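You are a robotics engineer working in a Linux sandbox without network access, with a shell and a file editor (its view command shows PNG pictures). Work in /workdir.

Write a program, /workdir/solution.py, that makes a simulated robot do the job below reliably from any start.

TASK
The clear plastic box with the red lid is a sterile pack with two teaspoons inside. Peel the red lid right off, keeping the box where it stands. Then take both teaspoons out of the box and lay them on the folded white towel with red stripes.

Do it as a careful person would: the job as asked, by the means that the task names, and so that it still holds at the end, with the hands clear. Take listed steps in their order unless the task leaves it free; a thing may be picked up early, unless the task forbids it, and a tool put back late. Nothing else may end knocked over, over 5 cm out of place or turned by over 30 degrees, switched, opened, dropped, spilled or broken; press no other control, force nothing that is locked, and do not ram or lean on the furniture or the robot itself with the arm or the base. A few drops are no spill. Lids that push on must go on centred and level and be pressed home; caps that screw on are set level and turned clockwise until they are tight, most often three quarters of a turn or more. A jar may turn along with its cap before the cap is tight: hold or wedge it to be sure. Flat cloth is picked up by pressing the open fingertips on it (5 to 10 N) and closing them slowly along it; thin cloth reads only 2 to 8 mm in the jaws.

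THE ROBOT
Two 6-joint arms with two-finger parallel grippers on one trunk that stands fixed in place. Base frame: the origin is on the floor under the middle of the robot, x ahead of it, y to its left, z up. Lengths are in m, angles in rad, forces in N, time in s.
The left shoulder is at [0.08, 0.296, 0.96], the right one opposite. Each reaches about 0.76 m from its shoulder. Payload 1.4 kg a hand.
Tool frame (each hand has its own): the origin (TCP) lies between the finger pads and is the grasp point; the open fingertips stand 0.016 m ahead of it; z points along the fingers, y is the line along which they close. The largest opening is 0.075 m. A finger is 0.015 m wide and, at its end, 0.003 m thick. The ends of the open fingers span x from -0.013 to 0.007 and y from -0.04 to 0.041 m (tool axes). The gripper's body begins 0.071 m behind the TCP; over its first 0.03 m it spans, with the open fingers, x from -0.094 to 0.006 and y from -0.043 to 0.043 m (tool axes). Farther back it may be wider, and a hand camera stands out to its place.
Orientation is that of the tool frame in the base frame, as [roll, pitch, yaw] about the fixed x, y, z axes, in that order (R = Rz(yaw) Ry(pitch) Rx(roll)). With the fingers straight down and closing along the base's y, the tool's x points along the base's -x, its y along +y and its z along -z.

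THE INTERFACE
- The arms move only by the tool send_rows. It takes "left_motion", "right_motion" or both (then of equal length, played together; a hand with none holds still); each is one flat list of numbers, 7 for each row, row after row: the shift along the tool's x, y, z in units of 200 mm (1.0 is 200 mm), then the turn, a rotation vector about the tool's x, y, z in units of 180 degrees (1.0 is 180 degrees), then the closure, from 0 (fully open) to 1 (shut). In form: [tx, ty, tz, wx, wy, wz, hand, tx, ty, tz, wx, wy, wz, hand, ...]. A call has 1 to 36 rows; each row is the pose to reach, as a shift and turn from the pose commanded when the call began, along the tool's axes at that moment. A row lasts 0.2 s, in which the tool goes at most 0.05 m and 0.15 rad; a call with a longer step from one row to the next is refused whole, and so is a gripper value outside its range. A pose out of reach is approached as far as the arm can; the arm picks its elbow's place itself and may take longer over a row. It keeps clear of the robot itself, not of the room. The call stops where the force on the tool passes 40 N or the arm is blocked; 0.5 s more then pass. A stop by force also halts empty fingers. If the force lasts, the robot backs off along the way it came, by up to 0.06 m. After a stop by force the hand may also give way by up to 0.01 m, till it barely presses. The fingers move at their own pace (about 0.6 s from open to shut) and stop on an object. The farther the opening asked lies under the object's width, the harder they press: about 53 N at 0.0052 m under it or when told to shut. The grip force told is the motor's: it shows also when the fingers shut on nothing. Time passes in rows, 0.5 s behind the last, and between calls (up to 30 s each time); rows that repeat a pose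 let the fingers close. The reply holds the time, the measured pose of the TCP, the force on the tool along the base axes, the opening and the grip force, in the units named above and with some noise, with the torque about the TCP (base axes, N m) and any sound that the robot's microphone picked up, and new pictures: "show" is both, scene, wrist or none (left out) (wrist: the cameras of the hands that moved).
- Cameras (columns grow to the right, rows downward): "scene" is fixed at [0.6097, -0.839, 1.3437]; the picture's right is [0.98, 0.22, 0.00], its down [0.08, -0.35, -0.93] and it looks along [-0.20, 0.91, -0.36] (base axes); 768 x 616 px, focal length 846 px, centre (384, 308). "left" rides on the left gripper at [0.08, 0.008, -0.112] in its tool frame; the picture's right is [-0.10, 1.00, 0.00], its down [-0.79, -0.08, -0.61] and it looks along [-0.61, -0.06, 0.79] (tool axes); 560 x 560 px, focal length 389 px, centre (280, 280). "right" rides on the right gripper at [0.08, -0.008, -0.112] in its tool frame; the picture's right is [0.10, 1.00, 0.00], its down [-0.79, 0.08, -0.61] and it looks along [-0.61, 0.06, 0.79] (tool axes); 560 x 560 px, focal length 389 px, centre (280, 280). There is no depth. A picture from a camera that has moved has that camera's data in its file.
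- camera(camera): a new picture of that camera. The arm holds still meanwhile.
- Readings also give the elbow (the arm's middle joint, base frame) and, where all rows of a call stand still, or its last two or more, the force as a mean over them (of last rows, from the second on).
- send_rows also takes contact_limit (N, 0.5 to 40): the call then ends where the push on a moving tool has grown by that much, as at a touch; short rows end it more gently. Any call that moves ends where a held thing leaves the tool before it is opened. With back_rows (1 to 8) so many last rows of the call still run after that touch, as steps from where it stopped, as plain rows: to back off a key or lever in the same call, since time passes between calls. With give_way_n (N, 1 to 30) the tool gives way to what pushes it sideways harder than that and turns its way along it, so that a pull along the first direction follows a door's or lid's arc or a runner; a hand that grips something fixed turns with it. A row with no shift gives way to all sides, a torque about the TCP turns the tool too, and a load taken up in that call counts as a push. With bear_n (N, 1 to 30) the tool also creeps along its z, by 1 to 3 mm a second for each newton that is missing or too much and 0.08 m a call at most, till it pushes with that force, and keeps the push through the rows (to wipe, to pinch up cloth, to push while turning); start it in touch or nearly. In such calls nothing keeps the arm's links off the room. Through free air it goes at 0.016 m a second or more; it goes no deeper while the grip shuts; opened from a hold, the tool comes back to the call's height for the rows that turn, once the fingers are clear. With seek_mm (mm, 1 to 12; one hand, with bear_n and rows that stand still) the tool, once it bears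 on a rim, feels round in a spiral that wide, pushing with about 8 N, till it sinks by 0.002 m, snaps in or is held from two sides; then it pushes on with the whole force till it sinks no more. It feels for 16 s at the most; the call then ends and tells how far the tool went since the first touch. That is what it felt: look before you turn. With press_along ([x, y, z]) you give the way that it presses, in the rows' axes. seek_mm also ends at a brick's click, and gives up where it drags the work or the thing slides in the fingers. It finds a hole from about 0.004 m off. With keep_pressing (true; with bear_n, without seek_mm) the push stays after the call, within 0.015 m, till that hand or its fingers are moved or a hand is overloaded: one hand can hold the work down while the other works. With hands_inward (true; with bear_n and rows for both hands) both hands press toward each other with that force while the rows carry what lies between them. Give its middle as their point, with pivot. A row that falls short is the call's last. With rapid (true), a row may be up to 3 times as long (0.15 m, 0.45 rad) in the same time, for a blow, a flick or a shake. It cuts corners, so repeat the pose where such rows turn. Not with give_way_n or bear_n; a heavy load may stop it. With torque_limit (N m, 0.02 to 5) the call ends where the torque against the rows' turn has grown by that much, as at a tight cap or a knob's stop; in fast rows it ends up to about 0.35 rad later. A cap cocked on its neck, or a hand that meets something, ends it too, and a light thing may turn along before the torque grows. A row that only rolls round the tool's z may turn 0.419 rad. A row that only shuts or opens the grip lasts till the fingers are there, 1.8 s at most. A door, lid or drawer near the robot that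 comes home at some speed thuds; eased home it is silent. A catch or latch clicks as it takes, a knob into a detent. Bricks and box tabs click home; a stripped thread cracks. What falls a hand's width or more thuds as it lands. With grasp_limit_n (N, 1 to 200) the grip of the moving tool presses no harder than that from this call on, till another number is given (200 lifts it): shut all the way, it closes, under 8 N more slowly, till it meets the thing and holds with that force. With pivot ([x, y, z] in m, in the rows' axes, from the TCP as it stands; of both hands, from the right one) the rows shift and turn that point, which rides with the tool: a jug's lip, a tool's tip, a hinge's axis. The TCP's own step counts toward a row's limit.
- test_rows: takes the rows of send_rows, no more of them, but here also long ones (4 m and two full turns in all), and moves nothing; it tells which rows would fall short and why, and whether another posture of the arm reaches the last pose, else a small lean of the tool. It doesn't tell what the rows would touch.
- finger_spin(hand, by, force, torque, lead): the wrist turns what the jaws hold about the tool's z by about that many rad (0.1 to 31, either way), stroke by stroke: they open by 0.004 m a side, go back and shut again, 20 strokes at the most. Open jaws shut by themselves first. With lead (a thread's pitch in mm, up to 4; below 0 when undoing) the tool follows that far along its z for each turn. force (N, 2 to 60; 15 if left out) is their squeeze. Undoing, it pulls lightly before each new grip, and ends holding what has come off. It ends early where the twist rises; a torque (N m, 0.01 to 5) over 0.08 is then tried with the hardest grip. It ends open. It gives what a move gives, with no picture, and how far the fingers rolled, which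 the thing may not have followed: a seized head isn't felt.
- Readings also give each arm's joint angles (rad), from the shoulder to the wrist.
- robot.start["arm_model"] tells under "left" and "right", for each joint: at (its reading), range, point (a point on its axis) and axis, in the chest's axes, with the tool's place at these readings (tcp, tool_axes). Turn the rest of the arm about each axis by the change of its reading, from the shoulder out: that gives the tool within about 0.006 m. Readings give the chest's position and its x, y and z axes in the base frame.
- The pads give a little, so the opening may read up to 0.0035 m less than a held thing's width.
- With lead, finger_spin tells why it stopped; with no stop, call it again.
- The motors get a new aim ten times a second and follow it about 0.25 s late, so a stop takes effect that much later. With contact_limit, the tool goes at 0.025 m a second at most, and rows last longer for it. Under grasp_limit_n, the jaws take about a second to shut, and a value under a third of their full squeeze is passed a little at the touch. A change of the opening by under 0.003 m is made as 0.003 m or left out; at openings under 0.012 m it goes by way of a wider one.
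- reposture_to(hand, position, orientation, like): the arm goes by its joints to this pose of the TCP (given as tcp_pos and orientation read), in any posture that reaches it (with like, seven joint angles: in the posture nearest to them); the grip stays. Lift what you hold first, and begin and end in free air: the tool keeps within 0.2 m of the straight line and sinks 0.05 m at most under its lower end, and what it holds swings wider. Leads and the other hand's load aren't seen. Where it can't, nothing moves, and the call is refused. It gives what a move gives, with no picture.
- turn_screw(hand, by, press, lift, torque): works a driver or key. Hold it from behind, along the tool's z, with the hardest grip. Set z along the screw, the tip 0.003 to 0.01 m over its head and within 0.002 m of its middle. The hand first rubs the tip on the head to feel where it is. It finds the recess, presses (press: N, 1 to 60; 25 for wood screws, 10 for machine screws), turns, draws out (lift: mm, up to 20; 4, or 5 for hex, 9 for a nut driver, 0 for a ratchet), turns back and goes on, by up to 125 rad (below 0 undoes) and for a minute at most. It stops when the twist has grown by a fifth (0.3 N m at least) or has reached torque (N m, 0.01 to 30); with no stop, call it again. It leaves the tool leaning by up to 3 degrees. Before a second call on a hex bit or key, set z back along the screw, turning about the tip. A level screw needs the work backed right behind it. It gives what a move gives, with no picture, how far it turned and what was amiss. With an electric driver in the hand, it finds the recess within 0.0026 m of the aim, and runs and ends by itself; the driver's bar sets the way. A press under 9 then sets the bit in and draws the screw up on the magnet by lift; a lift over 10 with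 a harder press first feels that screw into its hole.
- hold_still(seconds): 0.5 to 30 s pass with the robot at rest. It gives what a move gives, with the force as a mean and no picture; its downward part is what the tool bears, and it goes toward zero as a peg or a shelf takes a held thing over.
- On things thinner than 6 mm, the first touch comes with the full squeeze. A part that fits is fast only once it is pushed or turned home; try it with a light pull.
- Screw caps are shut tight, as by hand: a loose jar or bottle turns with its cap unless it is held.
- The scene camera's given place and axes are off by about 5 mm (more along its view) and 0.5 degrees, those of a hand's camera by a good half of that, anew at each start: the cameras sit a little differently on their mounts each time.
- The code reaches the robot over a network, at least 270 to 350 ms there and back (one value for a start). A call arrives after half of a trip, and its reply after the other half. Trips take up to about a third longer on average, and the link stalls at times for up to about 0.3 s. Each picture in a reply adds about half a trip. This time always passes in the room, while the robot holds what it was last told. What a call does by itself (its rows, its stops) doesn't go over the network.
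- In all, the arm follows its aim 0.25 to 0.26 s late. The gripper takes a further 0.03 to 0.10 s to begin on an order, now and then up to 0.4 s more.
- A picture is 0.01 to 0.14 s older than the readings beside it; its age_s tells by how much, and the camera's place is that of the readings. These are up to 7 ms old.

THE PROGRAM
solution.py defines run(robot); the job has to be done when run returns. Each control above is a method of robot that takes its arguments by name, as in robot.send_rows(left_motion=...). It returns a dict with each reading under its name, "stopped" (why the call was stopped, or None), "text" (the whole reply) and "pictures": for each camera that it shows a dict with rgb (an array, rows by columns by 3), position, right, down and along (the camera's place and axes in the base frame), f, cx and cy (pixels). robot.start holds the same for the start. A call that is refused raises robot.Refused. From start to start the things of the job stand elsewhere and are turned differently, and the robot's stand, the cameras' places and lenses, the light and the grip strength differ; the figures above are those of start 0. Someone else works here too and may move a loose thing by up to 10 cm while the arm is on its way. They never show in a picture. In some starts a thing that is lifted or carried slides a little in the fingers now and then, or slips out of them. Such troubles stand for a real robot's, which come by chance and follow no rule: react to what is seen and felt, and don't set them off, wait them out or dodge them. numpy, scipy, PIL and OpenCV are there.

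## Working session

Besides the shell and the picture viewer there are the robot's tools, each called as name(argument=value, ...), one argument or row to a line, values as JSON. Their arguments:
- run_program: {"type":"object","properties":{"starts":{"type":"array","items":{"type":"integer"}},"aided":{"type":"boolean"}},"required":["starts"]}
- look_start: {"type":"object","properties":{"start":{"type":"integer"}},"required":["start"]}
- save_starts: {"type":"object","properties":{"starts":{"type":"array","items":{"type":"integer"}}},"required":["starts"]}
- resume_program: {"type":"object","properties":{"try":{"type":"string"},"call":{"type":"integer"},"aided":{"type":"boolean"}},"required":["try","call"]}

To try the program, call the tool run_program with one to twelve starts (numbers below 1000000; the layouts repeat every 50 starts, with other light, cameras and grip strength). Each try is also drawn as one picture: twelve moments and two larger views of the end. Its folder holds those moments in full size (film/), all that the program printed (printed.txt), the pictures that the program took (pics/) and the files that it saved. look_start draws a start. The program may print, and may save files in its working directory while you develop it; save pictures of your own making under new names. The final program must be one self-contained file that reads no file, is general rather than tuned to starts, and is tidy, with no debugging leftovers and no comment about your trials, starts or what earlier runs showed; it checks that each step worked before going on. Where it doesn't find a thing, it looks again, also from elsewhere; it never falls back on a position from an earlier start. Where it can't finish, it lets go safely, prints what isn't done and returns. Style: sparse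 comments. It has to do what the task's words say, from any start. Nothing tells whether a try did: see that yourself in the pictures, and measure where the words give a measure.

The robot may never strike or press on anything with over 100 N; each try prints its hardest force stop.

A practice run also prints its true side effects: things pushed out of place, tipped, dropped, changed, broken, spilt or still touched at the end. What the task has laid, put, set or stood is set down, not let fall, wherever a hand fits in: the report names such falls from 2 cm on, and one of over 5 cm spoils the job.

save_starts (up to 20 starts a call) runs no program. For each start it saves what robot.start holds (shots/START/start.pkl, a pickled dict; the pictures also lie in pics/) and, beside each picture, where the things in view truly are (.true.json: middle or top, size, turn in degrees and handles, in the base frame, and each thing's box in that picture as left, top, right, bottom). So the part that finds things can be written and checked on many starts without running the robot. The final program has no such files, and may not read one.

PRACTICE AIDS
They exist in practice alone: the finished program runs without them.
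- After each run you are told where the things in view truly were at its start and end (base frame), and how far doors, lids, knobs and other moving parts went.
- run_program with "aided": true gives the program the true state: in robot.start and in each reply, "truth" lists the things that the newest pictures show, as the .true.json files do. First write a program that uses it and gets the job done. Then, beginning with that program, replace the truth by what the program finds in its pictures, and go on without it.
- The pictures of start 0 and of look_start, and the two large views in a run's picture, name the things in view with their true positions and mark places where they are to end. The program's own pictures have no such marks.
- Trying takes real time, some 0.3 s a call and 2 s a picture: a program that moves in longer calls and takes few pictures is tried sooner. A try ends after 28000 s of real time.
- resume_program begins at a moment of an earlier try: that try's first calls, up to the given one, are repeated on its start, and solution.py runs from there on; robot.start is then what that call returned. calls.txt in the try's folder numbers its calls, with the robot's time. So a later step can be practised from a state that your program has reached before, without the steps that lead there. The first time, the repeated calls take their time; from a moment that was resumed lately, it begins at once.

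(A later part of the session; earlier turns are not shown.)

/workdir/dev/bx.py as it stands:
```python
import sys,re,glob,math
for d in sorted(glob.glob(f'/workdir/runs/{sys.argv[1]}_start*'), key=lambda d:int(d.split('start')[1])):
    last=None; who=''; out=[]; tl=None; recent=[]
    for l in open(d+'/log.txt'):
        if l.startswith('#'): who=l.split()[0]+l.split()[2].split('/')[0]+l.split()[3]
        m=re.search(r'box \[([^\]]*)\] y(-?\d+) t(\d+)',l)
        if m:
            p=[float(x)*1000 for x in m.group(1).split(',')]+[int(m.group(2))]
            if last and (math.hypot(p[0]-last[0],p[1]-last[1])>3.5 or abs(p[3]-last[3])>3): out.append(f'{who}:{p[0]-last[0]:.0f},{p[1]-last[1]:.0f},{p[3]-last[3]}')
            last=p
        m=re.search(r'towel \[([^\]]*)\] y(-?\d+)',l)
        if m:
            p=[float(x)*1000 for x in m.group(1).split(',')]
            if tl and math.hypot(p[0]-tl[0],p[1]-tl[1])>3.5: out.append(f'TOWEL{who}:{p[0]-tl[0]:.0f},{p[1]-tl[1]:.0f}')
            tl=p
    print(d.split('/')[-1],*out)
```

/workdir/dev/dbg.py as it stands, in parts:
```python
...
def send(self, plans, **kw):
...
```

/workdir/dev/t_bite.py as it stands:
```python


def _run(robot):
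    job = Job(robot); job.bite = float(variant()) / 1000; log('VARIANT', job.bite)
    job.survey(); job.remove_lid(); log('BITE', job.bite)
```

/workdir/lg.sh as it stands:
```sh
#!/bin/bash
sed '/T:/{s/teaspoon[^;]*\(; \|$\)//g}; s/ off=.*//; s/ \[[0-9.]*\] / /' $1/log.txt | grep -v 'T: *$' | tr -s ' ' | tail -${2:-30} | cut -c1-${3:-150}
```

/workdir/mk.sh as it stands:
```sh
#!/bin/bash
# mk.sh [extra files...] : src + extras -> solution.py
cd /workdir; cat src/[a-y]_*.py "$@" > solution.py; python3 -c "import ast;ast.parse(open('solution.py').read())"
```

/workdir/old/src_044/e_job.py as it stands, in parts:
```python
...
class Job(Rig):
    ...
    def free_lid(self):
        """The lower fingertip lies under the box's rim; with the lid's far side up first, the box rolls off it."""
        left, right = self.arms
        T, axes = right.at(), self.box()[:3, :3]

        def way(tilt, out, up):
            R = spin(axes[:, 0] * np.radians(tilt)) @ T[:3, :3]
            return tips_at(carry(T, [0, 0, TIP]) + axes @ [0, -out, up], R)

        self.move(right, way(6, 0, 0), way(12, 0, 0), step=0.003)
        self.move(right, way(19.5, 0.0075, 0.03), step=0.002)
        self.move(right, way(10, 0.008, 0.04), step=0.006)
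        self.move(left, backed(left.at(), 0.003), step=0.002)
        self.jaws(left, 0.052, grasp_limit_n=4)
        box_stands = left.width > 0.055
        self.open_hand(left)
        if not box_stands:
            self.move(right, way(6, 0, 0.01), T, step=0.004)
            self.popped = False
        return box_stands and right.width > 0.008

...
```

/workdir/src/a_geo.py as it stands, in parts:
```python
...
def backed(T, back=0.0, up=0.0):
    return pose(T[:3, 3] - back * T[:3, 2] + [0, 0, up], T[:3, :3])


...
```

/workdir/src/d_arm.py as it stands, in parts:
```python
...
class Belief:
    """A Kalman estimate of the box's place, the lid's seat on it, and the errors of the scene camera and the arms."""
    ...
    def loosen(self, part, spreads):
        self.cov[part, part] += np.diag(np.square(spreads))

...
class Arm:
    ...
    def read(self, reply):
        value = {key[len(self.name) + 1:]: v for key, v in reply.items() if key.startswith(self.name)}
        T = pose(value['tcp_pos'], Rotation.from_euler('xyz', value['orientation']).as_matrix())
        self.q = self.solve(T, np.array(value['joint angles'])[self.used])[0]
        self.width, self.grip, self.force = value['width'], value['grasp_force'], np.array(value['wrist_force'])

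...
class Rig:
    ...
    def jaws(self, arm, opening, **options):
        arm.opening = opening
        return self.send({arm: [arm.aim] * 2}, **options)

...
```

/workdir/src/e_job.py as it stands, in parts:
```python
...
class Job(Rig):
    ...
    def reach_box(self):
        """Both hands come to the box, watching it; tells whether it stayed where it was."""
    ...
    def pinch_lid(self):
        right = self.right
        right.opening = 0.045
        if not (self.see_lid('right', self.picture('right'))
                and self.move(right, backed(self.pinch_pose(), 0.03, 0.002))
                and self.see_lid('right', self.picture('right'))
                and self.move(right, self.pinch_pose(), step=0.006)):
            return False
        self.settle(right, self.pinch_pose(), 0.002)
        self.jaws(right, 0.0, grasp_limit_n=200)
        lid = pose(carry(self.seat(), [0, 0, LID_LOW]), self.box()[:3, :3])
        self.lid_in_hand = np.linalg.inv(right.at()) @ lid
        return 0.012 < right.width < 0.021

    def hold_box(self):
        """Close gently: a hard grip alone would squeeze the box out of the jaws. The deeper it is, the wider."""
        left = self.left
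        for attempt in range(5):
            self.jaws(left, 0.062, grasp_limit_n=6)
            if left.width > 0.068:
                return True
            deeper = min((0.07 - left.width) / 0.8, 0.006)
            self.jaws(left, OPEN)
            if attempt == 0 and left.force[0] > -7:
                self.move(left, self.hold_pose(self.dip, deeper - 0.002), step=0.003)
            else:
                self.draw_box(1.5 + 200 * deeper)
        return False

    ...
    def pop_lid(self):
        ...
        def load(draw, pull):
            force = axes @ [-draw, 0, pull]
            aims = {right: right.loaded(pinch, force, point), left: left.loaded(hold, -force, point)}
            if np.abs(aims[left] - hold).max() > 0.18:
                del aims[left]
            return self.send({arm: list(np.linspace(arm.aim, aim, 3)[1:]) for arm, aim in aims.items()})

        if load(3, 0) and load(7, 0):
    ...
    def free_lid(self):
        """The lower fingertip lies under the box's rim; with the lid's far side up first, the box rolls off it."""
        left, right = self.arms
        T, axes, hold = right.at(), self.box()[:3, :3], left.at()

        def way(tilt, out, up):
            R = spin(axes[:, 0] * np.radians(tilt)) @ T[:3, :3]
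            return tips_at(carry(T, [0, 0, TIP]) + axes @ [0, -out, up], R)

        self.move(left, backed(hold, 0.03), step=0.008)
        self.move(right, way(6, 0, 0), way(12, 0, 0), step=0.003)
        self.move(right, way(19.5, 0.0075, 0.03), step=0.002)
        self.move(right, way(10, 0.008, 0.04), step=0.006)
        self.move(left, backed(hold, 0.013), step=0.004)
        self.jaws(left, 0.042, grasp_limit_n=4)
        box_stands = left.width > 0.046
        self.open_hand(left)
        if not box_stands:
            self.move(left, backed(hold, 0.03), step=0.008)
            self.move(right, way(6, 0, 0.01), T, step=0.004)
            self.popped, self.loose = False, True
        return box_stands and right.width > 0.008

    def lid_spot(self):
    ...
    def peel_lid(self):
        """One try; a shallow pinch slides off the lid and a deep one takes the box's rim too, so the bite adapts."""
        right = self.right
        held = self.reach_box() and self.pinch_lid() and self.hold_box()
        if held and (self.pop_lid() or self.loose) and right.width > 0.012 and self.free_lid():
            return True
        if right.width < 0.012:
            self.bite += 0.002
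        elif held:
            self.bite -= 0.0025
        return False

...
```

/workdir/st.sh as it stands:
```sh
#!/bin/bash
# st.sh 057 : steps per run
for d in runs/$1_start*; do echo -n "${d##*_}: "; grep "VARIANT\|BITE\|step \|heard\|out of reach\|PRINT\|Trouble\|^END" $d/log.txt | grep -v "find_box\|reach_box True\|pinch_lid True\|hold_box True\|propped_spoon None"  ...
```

```bash
cd /workdir; ./lg.sh runs/058_start57 1000 150 | awk '/step pinch_lid/{n++} n==1' | grep -v "pop_lid/load" | head -62
```

```text
 step pinch_lid True
#34 hold_box/jaws L tip=[-49.2 4.1 7.6] dip=3 lead=[ 0.2 1.3 -4.7] F=[-0.6 0. -0.1] w=68.5 g=7 
 step hold_box True
 T: lid [0.501, 0.081, 0.96] y0 t1
 T: box [0.501, 0.08, 0.931] y0 t1; lid [0.501, 0.081, 0.961] y0 t1
#37 pop_lid/jaws L tip=[-48. 5.3 8.6] dip=3 lead=[13.5 14.1 15.8] F=[-7.2 -0.1 -0.1] w=67.8 g=20 
 T: towel [0.444, -0.088, 0.908] y82 t0
 T: box [0.501, 0.08, 0.931] y-1 t1; lid [0.501, 0.08, 0.96] y-1 t1
 T: box [0.501, 0.079, 0.931] y-1 t1; 
 T: box [0.501, 0.079, 0.931] y-1 t2; lid [0.501, 0.08, 0.96] y-1 t2
 T: box [0.501, 0.079, 0.932] y-1 t2; lid [0.501, 0.08, 0.961] y-1 t2
 heard: pop
 T: box [0.499, 0.08, 0.937] y-1 t6; towel [0.444, -0.088, 0.908] y82 t0; lid [0.496, 0.082, 0.975] y-2 t4
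#43 g/pop_lid L tip=[-49.6 3.4 6.1] dip=4 lead=[ 0.5 1.9 -3.3] F=[-1. -0.3 2. ] w=65.6 g=20 
#43 g/pop_lid R tip=[-43.1 -41. 71.5] dip=13 lead=[ 0.2 0.5 -13.8] F=[-0.7 -1. 2.4] w=15.7 g=55 
 T: box [0.502, 0.078, 0.931] y-1 t1; lid [0.502, 0.08, 0.967] y-3 t6
#44 open_hand/jaws L tip=[-49.6 3.5 6. ] dip=4 lead=[ 0.5 1.8 -3.2] F=[-0.8 1.8 1.8] w=75.0 g=0 
 T: box [0.503, 0.078, 0.93] y-1 t0; lid [0.503, 0.08, 0.966] y-3 t6
 step pop_lid True
#45 free_lid/move L tip=[-77.4 15.1 9.6] dip=4 lead=[-2.2 -0.7 0.8] F=[ 2. 0.1 -1.2] w=75.0 g=0 
#46 free_lid/move R tip=[-40. -41. 71.7] dip=1 lead=[-3.7 -2. -6.4] F=[-0.4 1.1 1.8] w=15.7 g=55 
 T: box [0.503, 0.08, 0.93] y-1 t0; towel [0.444, -0.088, 0.908] y82 t0; lid [0.504, 0.082, 0.976] y-3 t7
#47 free_lid/move R tip=[-42.9 -48.1 98.2] dip=-6 lead=[ 2.2 -2. -2.1] F=[-3. -0.4 2.1] w=15.7 g=55 
 T: box [0.502, 0.08, 0.93] y-2 t0; lid [0.499, 0.075, 1.007] y-2 t13
#48 free_lid/move R tip=[-39.6 -48.3 108.7] dip=4 lead=[ 0.7 -1.7 7.8] F=[ 3.1 1.8 -3.3] w=15.7 g=55 
 T: lid [0.503, 0.075, 1.01] y-3 t4
#49 free_lid/move L tip=[-60.9 6.5 11. ] dip=3 lead=[ 1.3 1.5 -6.4] F=[-2.7 0.3 1.2] w=75.0 g=0 
#50 free_lid/jaws L tip=[-60.4 7. 6. ] dip=4 lead=[0.9 0.1 0.9] F=[-1.3 0.5 -1.2] w=41.9 g=0 
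 T: box [0.506, 0.077, 0.93] y0 t0; lid [0.503, 0.075, 1.011] y-3 t4
#51 open_hand/jaws L tip=[-60.3 7.1 6.2] dip=4 lead=[0.8 0. 0.7] F=[-1.3 -0.8 -1.7] w=75.0 g=0 
#52 free_lid/move L tip=[-77.9 15. 6.6] dip=4 lead=[-1.6 -0.5 3.6] F=[ 3. 0.3 -2.4] w=75.0 g=0 
 T: lid [0.504, 0.075, 1.011] y-3 t4
#53 free_lid/move R tip=[-39.8 -40.6 75.6] dip=13 lead=[-1.4 1.8 0.8] F=[ 3.5 1.9 -1.9] w=15.7 g=55 
 T: box [0.505, 0.077, 0.93] y-1 t0; towel [0.444, -0.088, 0.908] y82 t0; lid [0.506, 0.081, 0.97] y-3 t6
 step free_lid False
#54 open_hand/jaws R tip=[-40.8 -38.3 99.1] dip=11 lead=[ -0.6 -0.4 -22.1] F=[-1.3 -0.6 3.4] w=74.9 g=0 
 T: box [0.505, 0.076, 0.93] y0 t0; lid [0.506, 0.082, 0.968] y-2 t10
#55 withdraw/move R tip=[-46.7 -72.2 112.8] dip=11 lead=[-2.3 -2.4 1.4] F=[ 4. 1.3 -1.4] w=75.0 g=0 
#56 park/move R tip=[-172.6 -458.1 155.3] dip=60 lead=[-0.3 -1.6 0.7] F=[ 1.6 -1.2 2.8] w=75.0 g=0 
#57 open_hand/jaws L tip=[-78.4 14.7 6.7] dip=4 lead=[-1.4 -0.1 2.5] F=[ 1.1 -0.7 -2.9] w=75.0 g=0 
#58 withdraw/move L tip=[-111.4 26.9 19.1] dip=4 lead=[-2.3 1.4 -3. ] F=[ 3.1 0.4 -3.5] w=75.0 g=0 
#59 park/move L tip=[-168.2 294.2 156.5] dip=60 lead=[ 1. 2.7 -0.8] F=[-1.5 -2.6 -3.3] w=75.0 g=0 
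 see_lid scene False share=0.98 chi=474.6 box=[505.9 82.7] 0.3 
 see_lid scene False share=0.97 chi=477.8 box=[505.9 82.7] 0.3 
#62 look_at/move L tip=[-56.4 28.8 151.7] dip=67 lead=[ 1.4 -2.4 -4.8] F=[-6.6 3.5 -4.5] w=75.0 g=0 
 see_lid left False share=0.90 chi=203.5 box=[505.9 82.7] 0.3 
 see_lid left False share=0.90 chi=203.5 box=[505.9 82.7] 0.3 
#64 look_at/move L tip=[-60. 203.7 146. ] dip=68 lead=[-1.5 -0.1 3.7] F=[-1.3 -1.1 -1.1] w=75.0 g=0 
 see_lid left False share=0.23 chi=203.5 box=[505.9 82.7] 0.3 
 see_lid left False share=0.23 chi=203.5 box=[505.9 82.7] 0.3 
#66 park/move L tip=[-166.6 293.1 155.8] dip=60 lead=[-4. -0.3 0.1] F=[2.7 0.4 2.6] w=75.0 g=0 
#67 look_at/move R tip=[ -50.5 -220. 154.3] dip=71 lead=[ 0.9 1.1 -4.5] F=[-6.5 -2.7 -4.9] w=75.0 g=0 
 see_lid right False share=0.43 chi=203.5 box=[505.9 82.7] 0.3 
 see_lid right False share=0.43 chi=203.5 box=[505.9 82.7] 0.3 
#69 park/move R tip=[-172.1 -457.2 154.6] dip=60 lead=[-2.8 1. 1.2] F=[ 2.5 -1.5 3. ] w=75.0 g=0 
#70 look_at/move L tip=[-73.5 6.6 144.7] dip=64 lead=[ 1.5 0.5 -2.1] F=[-5. 3.4 -4.3] w=75.0 g=0 
 see_lid left False share=0.94 chi=213.9 box=[505.9 82.7] 0.3 
 see_lid left False share=0.94 chi=213.9 box=[505.9 82.7] 0.3 
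#72 look_at/move L tip=[-58.6 181.5 146.3] dip=68 lead=[0.8 0.6 1.1] F=[-5.6 0.6 -4.4] w=75.0 g=0 
 see_lid left False share=0.00 chi=213.9 box=[505.9 82.7] 0.3 
 see_lid left False share=0.00 chi=213.9 box=[505.9 82.7] 0.3 
#74 park/move L tip=[-168.8 292.9 153.9] dip=60 lead=[-2. -0.1 1.9] F=[2.2 1.1 0.3] w=75.0 g=0 
```

```bash
cd /workdir; ./lg.sh runs/058_start73 1000 150 | awk '/step reach_box/{n++} n==1' | head -40
```

```text
 step reach_box True
 see_lid right True share=0.84 chi=1.6 box=[549.3 181.6] 0.3 
#28 pinch_lid/move R tip=[-48.8 -72.6 68.8] dip=15 lead=[ 0.4 2.3 -1.8] F=[-4.1 -2. -0.4] w=45.0 g=0 
 see_lid right True share=0.82 chi=7.9 box=[549.6 181.6] 0.5 
#30 pinch_lid/move R tip=[-44.7 -44.5 58.4] dip=15 lead=[ 0.3 2.3 -3.2] F=[-8.3 -4.5 -1.1] w=45.0 g=0 
#31 pinch_lid/jaws R tip=[-44.3 -43.8 60.1] dip=15 lead=[-0.2 1.5 -4.9] F=[-3.9 -3.4 0.9] w=15.7 g=60 
 T: box [0.55, 0.18, 0.931] y0 t0; lid [0.55, 0.18, 0.96] y0 t0
 step pinch_lid True
#32 hold_box/jaws L tip=[-49.2 6.5 5.4] dip=4 lead=[0. 0. 0.] F=[0.9 0.6 0.1] w=65.7 g=4 stopped in row 2 (right hand): the held thing left the tool; 
 T: box [0.553, 0.184, 0.931] y2 t1; lid [0.553, 0.184, 0.96] y2 t1
#33 hold_box/jaws L tip=[-49.2 6.2 5.7] dip=4 lead=[ 0. 0.3 -0.2] F=[ 0.4 0.9 -0.2] w=75.0 g=0 
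 T: box [0.553, 0.184, 0.93] y2 t0; lid [0.553, 0.184, 0.959] y2 t0
#34 hold_box/move L tip=[-45.1 4.9 5.9] dip=4 lead=[ 1.1 0. -3.4] F=[-2.4 -0.4 1.5] w=75.0 g=0 
 T: towel [0.487, -0.1, 0.908] y-40 t0
#35 hold_box/jaws L tip=[-45.2 4.5 5.9] dip=4 lead=[ 1.2 0.4 -3.4] F=[-3. 0.6 1.9] w=69.4 g=9 
 T: box [0.553, 0.183, 0.93] y2 t0; lid [0.553, 0.183, 0.959] y2 t0
 step hold_box True
#36 pop_lid/load R tip=[-56.3 -39.8 70.3] dip=13 lead=[-4.4 -0.1 -3.8] F=[6.5 3.2 0.5] w=0.0 g=43 
#36 pop_lid/load L tip=[-44.1 7.4 6.3] dip=4 lead=[5.2 3.6 8. ] F=[-0.6 -0.6 -2.2] w=69.4 g=9 
 T: box [0.553, 0.184, 0.93] y3 t0; lid [0.553, 0.184, 0.959] y3 t0
#37 pop_lid/load R tip=[-87.8 -35.7 60.1] dip=14 lead=[-1.1 0.7 2.2] F=[-2.2 -2. 0.3] w=0.0 g=43 
#37 pop_lid/load L tip=[-37.4 15.7 12.2] dip=3 lead=[ 6.6 4.6 13.9] F=[-1.7 -0.7 -0.9] w=69.3 g=8 
 T: box [0.561, 0.195, 0.934] y5 t3; lid [0.562, 0.194, 0.963] y5 t3
#38 pop_lid/jaws L tip=[-36.4 16.6 13.9] dip=2 lead=[ 5.6 3.8 12.3] F=[-1.4 0.4 -0.6] w=63.4 g=6 
 T: box [0.569, 0.195, 0.935] y7 t4; towel [0.487, -0.1, 0.908] y-40 t0; lid [0.57, 0.195, 0.964] y7 t4
#39 g/pop_lid L tip=[-42. 8. 6.] dip=4 lead=[0. 0. 0.] F=[-0.1 0. -0.2] w=61.7 g=0 stopped in row 3 (left hand): the held thing left the tool; the com
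#39 g/pop_lid R tip=[-45.8 -44.3 63.7] dip=14 lead=[0. 0. 0.] F=[-0.1 0.3 -0.5] w=0.0 g=44 stopped in row 3 (left hand): the held thing left the tool;
 T: box [0.566, 0.184, 0.93] y4 t0; lid [0.566, 0.184, 0.959] y4 t0
#40 open_hand/jaws L tip=[-42. 8.2 6.2] dip=4 lead=[ 0. -0.1 -0.2] F=[ 0. -0.3 0. ] w=74.7 g=0 
 step pop_lid False
#41 open_hand/jaws R tip=[-46. -44.1 63.6] dip=14 lead=[ 0.2 -0.2 0.1] F=[-0.4 0.1 0.1] w=74.4 g=0 
#42 withdraw/move R tip=[-51.6 -78.6 75.3] dip=14 lead=[-1.8 -1.7 5.4] F=[ 4.2 2.9 -1. ] w=74.4 g=0 
#43 park/move R tip=[-219.5 -555.8 154.4] dip=61 lead=[-2. -0.6 0.7] F=[ 2. -0.3 2.9] w=74.4 g=0 
#44 open_hand/jaws L tip=[-42. 8. 6.2] dip=4 lead=[ 0. -0. -0.2] F=[-0.4 -0.2 -0.5] w=74.7 g=0 
#45 withdraw/move L tip=[-76.7 20.1 15.4] dip=4 lead=[-0.1 0.4 3.5] F=[ 0.4 -1. -2.8] w=74.7 g=0 
#46 park/move L tip=[-212.5 195.7 153.1] dip=60 lead=[1.3 3.2 2.6] F=[-1.9 -2.6 -2.7] w=74.7 g=0 
 see_lid scene True share=0.96 chi=14.9 box=[563.3 189. ] 3.2 
 step find_box None
#48 look_from/move R tip=[-112.3 -110.4 149.8] dip=48 lead=[ 0.2 -1.2 -3.6] F=[2.5 2. 3.1] w=74.4 g=0 
 see_lid right True share=0.97 chi=4.3 box=[566.7 188.1] 3.7 
```

```bash
cd /workdir; python3 - <<'E'
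p='src/e_job.py'; s=open(p).read()
def rep(a,b):
    global s
    assert s.count(a)==1,(a,s.count(a)); s=s.replace(a,b)
rep("""        return 0.012 < right.width < 0.021
""","""        return self.has_lid() and right.width < 0.021

    def has_lid(self):
        return self.right.width > 0.012
""")
rep("""            if left.width > 0.068:
                return True
""","""            if left.width > 0.068 or not self.has_lid():
                return self.has_lid()
""")
rep("""            return self.send({arm: list(np.linspace(arm.aim, aim, 3)[1:]) for arm, aim in aims.items()})
""","""            done = self.send({arm: list(np.linspace(arm.aim, aim, 3)[1:]) for arm, aim in aims.items()})
            return done and self.has_lid()
""")
rep("backed(hold, 0.013)","backed(hold, 0.003)")
rep("self.jaws(left, 0.042, grasp_limit_n=4)","self.jaws(left, 0.046, grasp_limit_n=4)")
rep("left.width > 0.046","left.width > 0.05")
rep("""            self.popped, self.loose = False, True
""","""            self.popped, self.loose = False, True
            self.belief.loosen(Belief.SEAT, [0.003] * 3 + [0.08, 0.08, 0.02])
""")
rep("""        right = self.right
        held = self.reach_box()""","""        held = self.reach_box()""")
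rep("and right.width > 0.012 and self.free_lid()","and self.has_lid() and self.free_lid()")
rep("        if right.width < 0.012:\n            self.bite","        if not self.has_lid():\n            self.bite")
open(p,'w').write(s)
E
echo "5.6 5.6 10 5.6 7.5 4" > dev/variant.txt; ./mk.sh dev/dbg.py dev/t_bite.py
```

```text
(no output)
```

run_program(
  starts=[57,112,159,127,73,107],
  aided=true,
)

```text
start 57: the program ran to its end; ended at 121 s after 72 calls; force stops 0; side effects: none; picture: runs/059_start57/film.png
truly, at the start (base frame, m): food box middle [0.5, 0.08, 0.93], turned 0.0 degrees; teaspoon middle [0.5, 0.092, 0.912], turned 1.0 degrees; folded tea towel middle [0.444, -0.088, 0.908], turned 82.0 degrees; teaspoon middle [0.5, 0.068, 0.911], turned 1.0 degrees; lid middle [0.5, 0.08, 0.959], turned 0.0 degrees; cutlery drawer middle [0.573, 0.356, 0.726], slid to 0.0 (shut 0.0, open 0.42); mug middle [0.67, 0.265, 0.947], turned -150.0 degrees; mug middle [0.68, 0.14, 0.947], turned 160.0 degrees; crockery cupboard door middle [0.377, -0.232, 0.475], turned to 0.0 degrees (shut 0.0, open 100.0)
truly, at the end (base frame, m): food box middle [0.501, 0.079, 0.93], turned 1.0 degrees; teaspoon middle [0.501, 0.092, 0.911], turned 1.0 degrees; folded tea towel middle [0.444, -0.088, 0.908], turned 82.0 degrees; teaspoon middle [0.501, 0.067, 0.911], turned 2.0 degrees; lid middle [0.509, -0.266, 0.918], turned -25.0 degrees; mug middle [0.68, 0.14, 0.947], turned 160.0 degrees; mug middle [0.67, 0.265, 0.947], turned -150.0 degrees; dish cloth middle [0.785, -0.085, 0.906], its own corners [[0.692, -0.228, 0.903], [0.698, -0.228, 0.909], [0.73, 0.072, 0.909], [0.727, 0.071, 0.903]], 52% lying open; cutlery drawer middle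 [0.573, 0.356, 0.726], slid to 0.0 (shut 0.0, open 0.42)
truly, parts that move: cutlery drawer slides from 0 (shut) to 420 (open) mm: 0 at the start, 0 to 0 on the way, 0 at the end; crockery cupboard door turns from 0 (shut) to 100 (open) degrees: 0 at the start, 0 to 0 on the way, 0 at the end

start 112: the program ran to its end; ended at 117 s after 68 calls; force stops 0; side effects: none; picture: runs/059_start112/film.png
truly, at the start (base frame, m): food box middle [0.55, 0.13, 0.93], turned 0.0 degrees; teaspoon middle [0.55, 0.142, 0.912], turned 1.0 degrees; folded tea towel middle [0.518, -0.156, 0.908], turned 175.0 degrees; teaspoon middle [0.55, 0.118, 0.911], turned 1.0 degrees; lid middle [0.55, 0.13, 0.959], turned 0.0 degrees; cutlery drawer middle [0.623, 0.406, 0.726], slid to 0.0 (shut 0.0, open 0.42); crockery cupboard door middle [0.427, -0.182, 0.475], turned to 0.0 degrees (shut 0.0, open 100.0)
truly, at the end (base frame, m): food box middle [0.548, 0.13, 0.93], turned 1.0 degrees; teaspoon middle [0.548, 0.142, 0.911], turned 1.0 degrees; folded tea towel middle [0.518, -0.156, 0.908], turned 175.0 degrees; teaspoon middle [0.548, 0.117, 0.911], turned 2.0 degrees; mug middle [0.73, 0.19, 0.947], turned 160.0 degrees; lid middle [0.585, -0.37, 0.918], turned -98.0 degrees; mug middle [0.72, 0.315, 0.947], turned -150.0 degrees; dish cloth middle [0.835, -0.035, 0.906], its own corners [[0.742, -0.178, 0.903], [0.748, -0.178, 0.909], [0.78, 0.122, 0.909], [0.777, 0.121, 0.903]], 52% lying open; cutlery drawer middle [0.623, 0.406, 0.726], slid to 0.0 (shut 0.0, open 0.42)
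truly, parts that move: cutlery drawer slides from 0 (shut) to 420 (open) mm: 0 at the start, 0 to 0 on the way, 0 at the end; crockery cupboard door turns from 0 (shut) to 100 (open) degrees: 0 at the start, 0 to 0 on the way, 0 at the end

start 159: the program ran to its end; ended at 113 s after 67 calls; force stops 0; side effects: none; picture: runs/059_start159/film.png
truly, at the start (base frame, m): food box middle [0.5, 0.18, 0.93], turned 0.0 degrees; teaspoon middle [0.5, 0.192, 0.912], turned 1.0 degrees; folded tea towel middle [0.462, -0.094, 0.908], turned 136.0 degrees; teaspoon middle [0.5, 0.168, 0.911], turned 1.0 degrees; lid middle [0.5, 0.18, 0.959], turned 0.0 degrees; cutlery drawer middle [0.573, 0.456, 0.726], slid to 0.0 (shut 0.0, open 0.42); mug middle [0.67, 0.365, 0.947], turned -150.0 degrees; mug middle [0.68, 0.24, 0.947], turned 160.0 degrees
truly, at the end (base frame, m): food box middle [0.502, 0.181, 0.93], turned -1.0 degrees; teaspoon middle [0.502, 0.194, 0.911], turned 0.0 degrees; folded tea towel middle [0.462, -0.094, 0.908], turned 136.0 degrees; teaspoon middle [0.501, 0.168, 0.911], turned 0.0 degrees; lid middle [0.54, -0.326, 0.918], turned -98.0 degrees; mug middle [0.68, 0.24, 0.947], turned 160.0 degrees; mug middle [0.67, 0.365, 0.947], turned -150.0 degrees; dish cloth middle [0.785, 0.015, 0.906], its own corners [[0.692, -0.128, 0.903], [0.698, -0.128, 0.909], [0.73, 0.172, 0.909], [0.727, 0.171, 0.903]], 52% lying open
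truly, parts that move: cutlery drawer slides from 0 (shut) to 420 (open) mm: 0 at the start, 0 to 0 on the way, 0 at the end

start 127: the program ran to its end; ended at 118 s after 69 calls; force stops 0; side effects: none; picture: runs/059_start127/film.png
truly, at the start (base frame, m): food box middle [0.55, 0.08, 0.93], turned 0.0 degrees; teaspoon middle [0.55, 0.092, 0.912], turned 1.0 degrees; folded tea towel middle [0.579, -0.14, 0.908], turned 124.0 degrees; teaspoon middle [0.55, 0.068, 0.911], turned 1.0 degrees; lid middle [0.55, 0.08, 0.959], turned 0.0 degrees; cutlery drawer middle [0.623, 0.356, 0.726], slid to 0.0 (shut 0.0, open 0.42); mug middle [0.72, 0.265, 0.947], turned -150.0 degrees; crockery cupboard door middle [0.427, -0.232, 0.475], turned to 0.0 degrees (shut 0.0, open 100.0)
truly, at the end (base frame, m): food box middle [0.552, 0.078, 0.93], turned 2.0 degrees; teaspoon middle [0.552, 0.091, 0.911], turned 2.0 degrees; folded tea towel middle [0.579, -0.14, 0.908], turned 124.0 degrees; teaspoon middle [0.553, 0.066, 0.911], turned 3.0 degrees; mug middle [0.73, 0.14, 0.947], turned 160.0 degrees; lid middle [0.581, -0.379, 0.918], turned -51.0 degrees; mug middle [0.72, 0.265, 0.947], turned -150.0 degrees; dish cloth middle [0.835, -0.085, 0.906], its own corners [[0.742, -0.228, 0.903], [0.748, -0.228, 0.909], [0.78, 0.072, 0.909], [0.777, 0.071, 0.903]], 52% lying open; cutlery drawer middle [0.623, 0.356, 0.726], slid to 0.0 (shut 0.0, open 0.42)
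truly, parts that move: cutlery drawer slides from 0 (shut) to 420 (open) mm: 0 at the start, 0 to 0 on the way, 0 at the end; crockery cupboard door turns from 0 (shut) to 100 (open) degrees: 0 at the start, 0 to 0 on the way, 0 at the end

start 73: the program ran to its end; ended at 119 s after 70 calls; force stops 0; side effects: none; picture: runs/059_start73/film.png
truly, at the start (base frame, m): food box middle [0.55, 0.18, 0.93], turned 0.0 degrees; teaspoon middle [0.55, 0.192, 0.912], turned 1.0 degrees; folded tea towel middle [0.487, -0.1, 0.908], turned -40.0 degrees; teaspoon middle [0.55, 0.168, 0.911], turned 1.0 degrees; lid middle [0.55, 0.18, 0.959], turned 0.0 degrees; cutlery drawer middle [0.623, 0.456, 0.726], slid to 0.0 (shut 0.0, open 0.42); turner middle [0.67, 0.283, 0.718], turned 0.0 degrees; wooden spoon middle [0.67, 0.345, 0.716], turned 0.0 degrees; mug middle [0.72, 0.365, 0.947], turned -150.0 degrees; mug middle [0.73, 0.24, 0.947], turned 160.0 degrees; cutlery tray middle [0.64, 0.54, 0.733], turned -90.0 degrees
truly, at the end (base frame, m): food box middle [0.555, 0.18, 0.93], turned 1.0 degrees; teaspoon middle [0.555, 0.193, 0.911], turned 2.0 degrees; folded tea towel middle [0.481, -0.103, 0.908], turned -39.0 degrees; teaspoon middle [0.556, 0.168, 0.911], turned 3.0 degrees; mug middle [0.73, 0.24, 0.947], turned 160.0 degrees; lid middle [0.68, -0.014, 0.918], turned -91.0 degrees; mug middle [0.72, 0.365, 0.947], turned -150.0 degrees; dish cloth middle [0.835, 0.015, 0.906], its own corners [[0.742, -0.128, 0.903], [0.748, -0.128, 0.909], [0.78, 0.172, 0.909], [0.777, 0.171, 0.903]], 52% lying open; cutlery drawer middle [0.623, 0.456, 0.726], slid to 0.0 (shut 0.0, open 0.42)
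truly, parts that move: cutlery drawer slides from 0 (shut) to 420 (open) mm: 0 at the start, 0 to 0 on the way, 0 at the end; kettle switch turns from 0 (shut) to 14 (open) degrees: 0 at the start, 0 to 0 on the way, 0 at the end

start 107: the program ran to its end; ended at 222 s after 134 calls; force stops 0; side effects: none; picture: runs/059_start107/film.png
truly, at the start (base frame, m): food box middle [0.5, 0.08, 0.93], turned 0.0 degrees; teaspoon middle [0.5, 0.092, 0.912], turned 1.0 degrees; folded tea towel middle [0.444, -0.088, 0.908], turned 82.0 degrees; teaspoon middle [0.5, 0.068, 0.911], turned 1.0 degrees; lid middle [0.5, 0.08, 0.959], turned 0.0 degrees; cutlery drawer middle [0.573, 0.356, 0.726], slid to 0.0 (shut 0.0, open 0.42); mug middle [0.67, 0.265, 0.947], turned -150.0 degrees; mug middle [0.68, 0.14, 0.947], turned 160.0 degrees; crockery cupboard door middle [0.377, -0.232, 0.475], turned to 0.0 degrees (shut 0.0, open 100.0)
truly, at the end (base frame, m): food box middle [0.504, 0.076, 0.93], turned -5.0 degrees; teaspoon middle [0.505, 0.088, 0.911], turned -5.0 degrees; folded tea towel middle [0.445, -0.088, 0.908], turned 82.0 degrees; teaspoon middle [0.503, 0.063, 0.911], turned -4.0 degrees; lid middle [0.502, -0.269, 0.918], turned -27.0 degrees; mug middle [0.68, 0.14, 0.947], turned 160.0 degrees; mug middle [0.67, 0.265, 0.947], turned -150.0 degrees; dish cloth middle [0.785, -0.085, 0.906], its own corners [[0.692, -0.228, 0.903], [0.698, -0.228, 0.909], [0.73, 0.072, 0.909], [0.727, 0.071, 0.903]], 52% lying open; cutlery drawer middle [0.573, 0.356, 0.726], slid to 0.0 (shut 0.0, open 0.42)
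truly, parts that move: cutlery drawer slides from 0 (shut) to 420 (open) mm: 0 at the start, 0 to 0 on the way, 0 at the end; crockery cupboard door turns from 0 (shut) to 100 (open) degrees: 0 at the start, 0 to 0 on the way, 0 at the end
```

```bash
cd /workdir; ./st.sh 059 300 | sed 's/END.*//'; python3 dev/bx.py 059; grep -h "free_lid/jaws" runs/059*/log.txt | sed 's/.*w=/w=/' | tr '\n' ' '; echo; for d in runs/059*; do awk '/step pop_lid/{n=1} /lay_lid/{n=0} n' $d/log.txt | grep -o "box \[[^;]*" | sed 's/box \[//; s/0\.//g' | tr '\n' '|' | cut -c1-200; echo; done
```

```text
start107: VARIANT 0.01; heard: pop;pop_lid True;free_lid False;pop_lid False;free_lid True;lid_is_off True [ 504. -268.] -30;BITE 0.0075;

start112: VARIANT 0.0056; heard: pop;pop_lid True;free_lid True;lid_is_off True [ 576. -372.] 82;BITE 0.0056;

start127: VARIANT 0.0056; heard: pop;pop_lid True;free_lid True;lid_is_off True [ 576. -384.] -53;BITE 0.0056;

start159: VARIANT 0.0075; heard: pop;pop_lid True;free_lid True;lid_is_off True [ 536. -328.] 82;BITE 0.0075;

start57: VARIANT 0.004; heard: pop;pop_lid True;free_lid True;lid_is_off True [ 508. -264.] -23;BITE 0.004;

start73: VARIANT 0.0056; heard: pop;pop_lid True;free_lid True;lid_is_off True [672. -16.] -90;BITE 0.0056;

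059_start57
059_start73 TOWEL#58lay_lidR:-6,-3
059_start107 #54free_lidR:-1,5,0 #56free_lidR:1,-9,-2 #61free_lidR:4,2,0 #62open_handR:0,0,-4 #111free_lidR:-3,4,-2 #112free_lidR:-5,-4,1 #114free_lidL:6,0,2 #115free_lidL:4,3,2
059_start112 #46free_lidR:-9,-4,-1 #49free_lidL:3,2,2
059_start127 #45free_lidR:-6,-2,-2 #50open_handL:5,1,5
059_start159
w=45.0 g=0  w=67.1 g=4  w=70.0 g=7  w=73.4 g=8  w=70.0 g=6  w=67.5 g=8  w=66.6 g=3  
499, 084, 933] y-2 t3|496, 083, 967] y0 t11|497, 074, 959] y-2 t9|497, 074, 959] y-2 t10|501, 076, 937] y-2 t12|501, 076, 93] y-6 t0|501, 076, 931] y-6 t1|502, 076, 931] y-6 t2|502, 077, 931] y-6 t2|5

551, 132, 931] y-1 t1|542, 128, 93] y-2 t0|545, 128, 93] y-1 t0|548, 13, 93] y1 t0|

551, 079, 932] y-1 t3|552, 081, 931] y-1 t1|546, 079, 93] y-3 t0|547, 078, 93] y-3 t0|552, 079, 931] y2 t1|552, 078, 93] y2 t0|

502, 181, 93] y-1 t0|501, 181, 93] y-1 t0|

501, 08, 931] y-1 t1|5, 083, 93] y-2 t0|499, 083, 93] y-2 t0|5, 081, 93] y-1 t0|501, 079, 93] y1 t0|

552, 179, 93] y-2 t0|555, 18, 93] y1 t0|
```

```bash
cd /workdir; cp -r src old/src_059; ./mk.sh; awk 'length>120' solution.py; cp solution.py old/sol_059.py; ./mk.sh dev/dbg.py; cat dev/sum.py | head -30
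```

```text
import sys,re,glob
for d in sorted(glob.glob(f'/workdir/runs/{sys.argv[1]}_start*'), key=lambda d:int(d.split('start')[1])):
    L=open(d+'/log.txt').read().split('\n')
    hold=[re.search(r' w=([\d.]+)',l).group(1) for l in L if 'hold_box/jaws' in l and ' g=0' not in l]
    free=[re.search(r' w=([\d.]+)',l).group(1) for l in L if 'free_lid/jaws' in l]
    pulls=sum('pop_lid/load R' in l for l in L)
    tilt=max([int(x) for l in L for x in re.findall(r'box \[[^\]]*\] y-?\d+ t(\d+)',l)]+[0])
    bad=[l.split()[1] for l in L if l.strip().startswith('step') and l.split()[2]=='False']
    stops=[l.split()[2]+':'+('left' if 'held thing' in l else 'force' if 'force' in l else 'blk') for l in L if 'stopped in' in l]
    takes=[' '.join(re.sub(r'\[.*\]','',l).replace("'",'').replace('refit','').split()[1:]) for l in L if l.strip().startswith('take ')]
    lays=[re.search(r'tip=\[(.*?)\] dip=(\d+)',l) for l in L if 'lay_spoon/jaws' in l]
    lays=[f"z{float(m.group(1).split()[2]):.0f}/{m.group(2)}" for m in lays]
    sp=[l.split()[1][0]+':'+','.join(f"{p.split()[0]}{'F' if p.strip().endswith('F') else ''}" for p in l.split(None,2)[2].split('|')[:3]).replace('0.','') for l in L if l.strip().startswith('spoons') and len(l.split())>2]
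    print(d.split('/')[-1],'hold',*hold,'pulls',pulls,'tilt',tilt,'free',*free,'BAD' if bad else '',*bad,'|',*stops,'|','; '.join(takes),*lays,'|',*[re.sub(r' +',' ',l.replace('.','')) for l in L if l.startswith('END')],'|',*sp)
```

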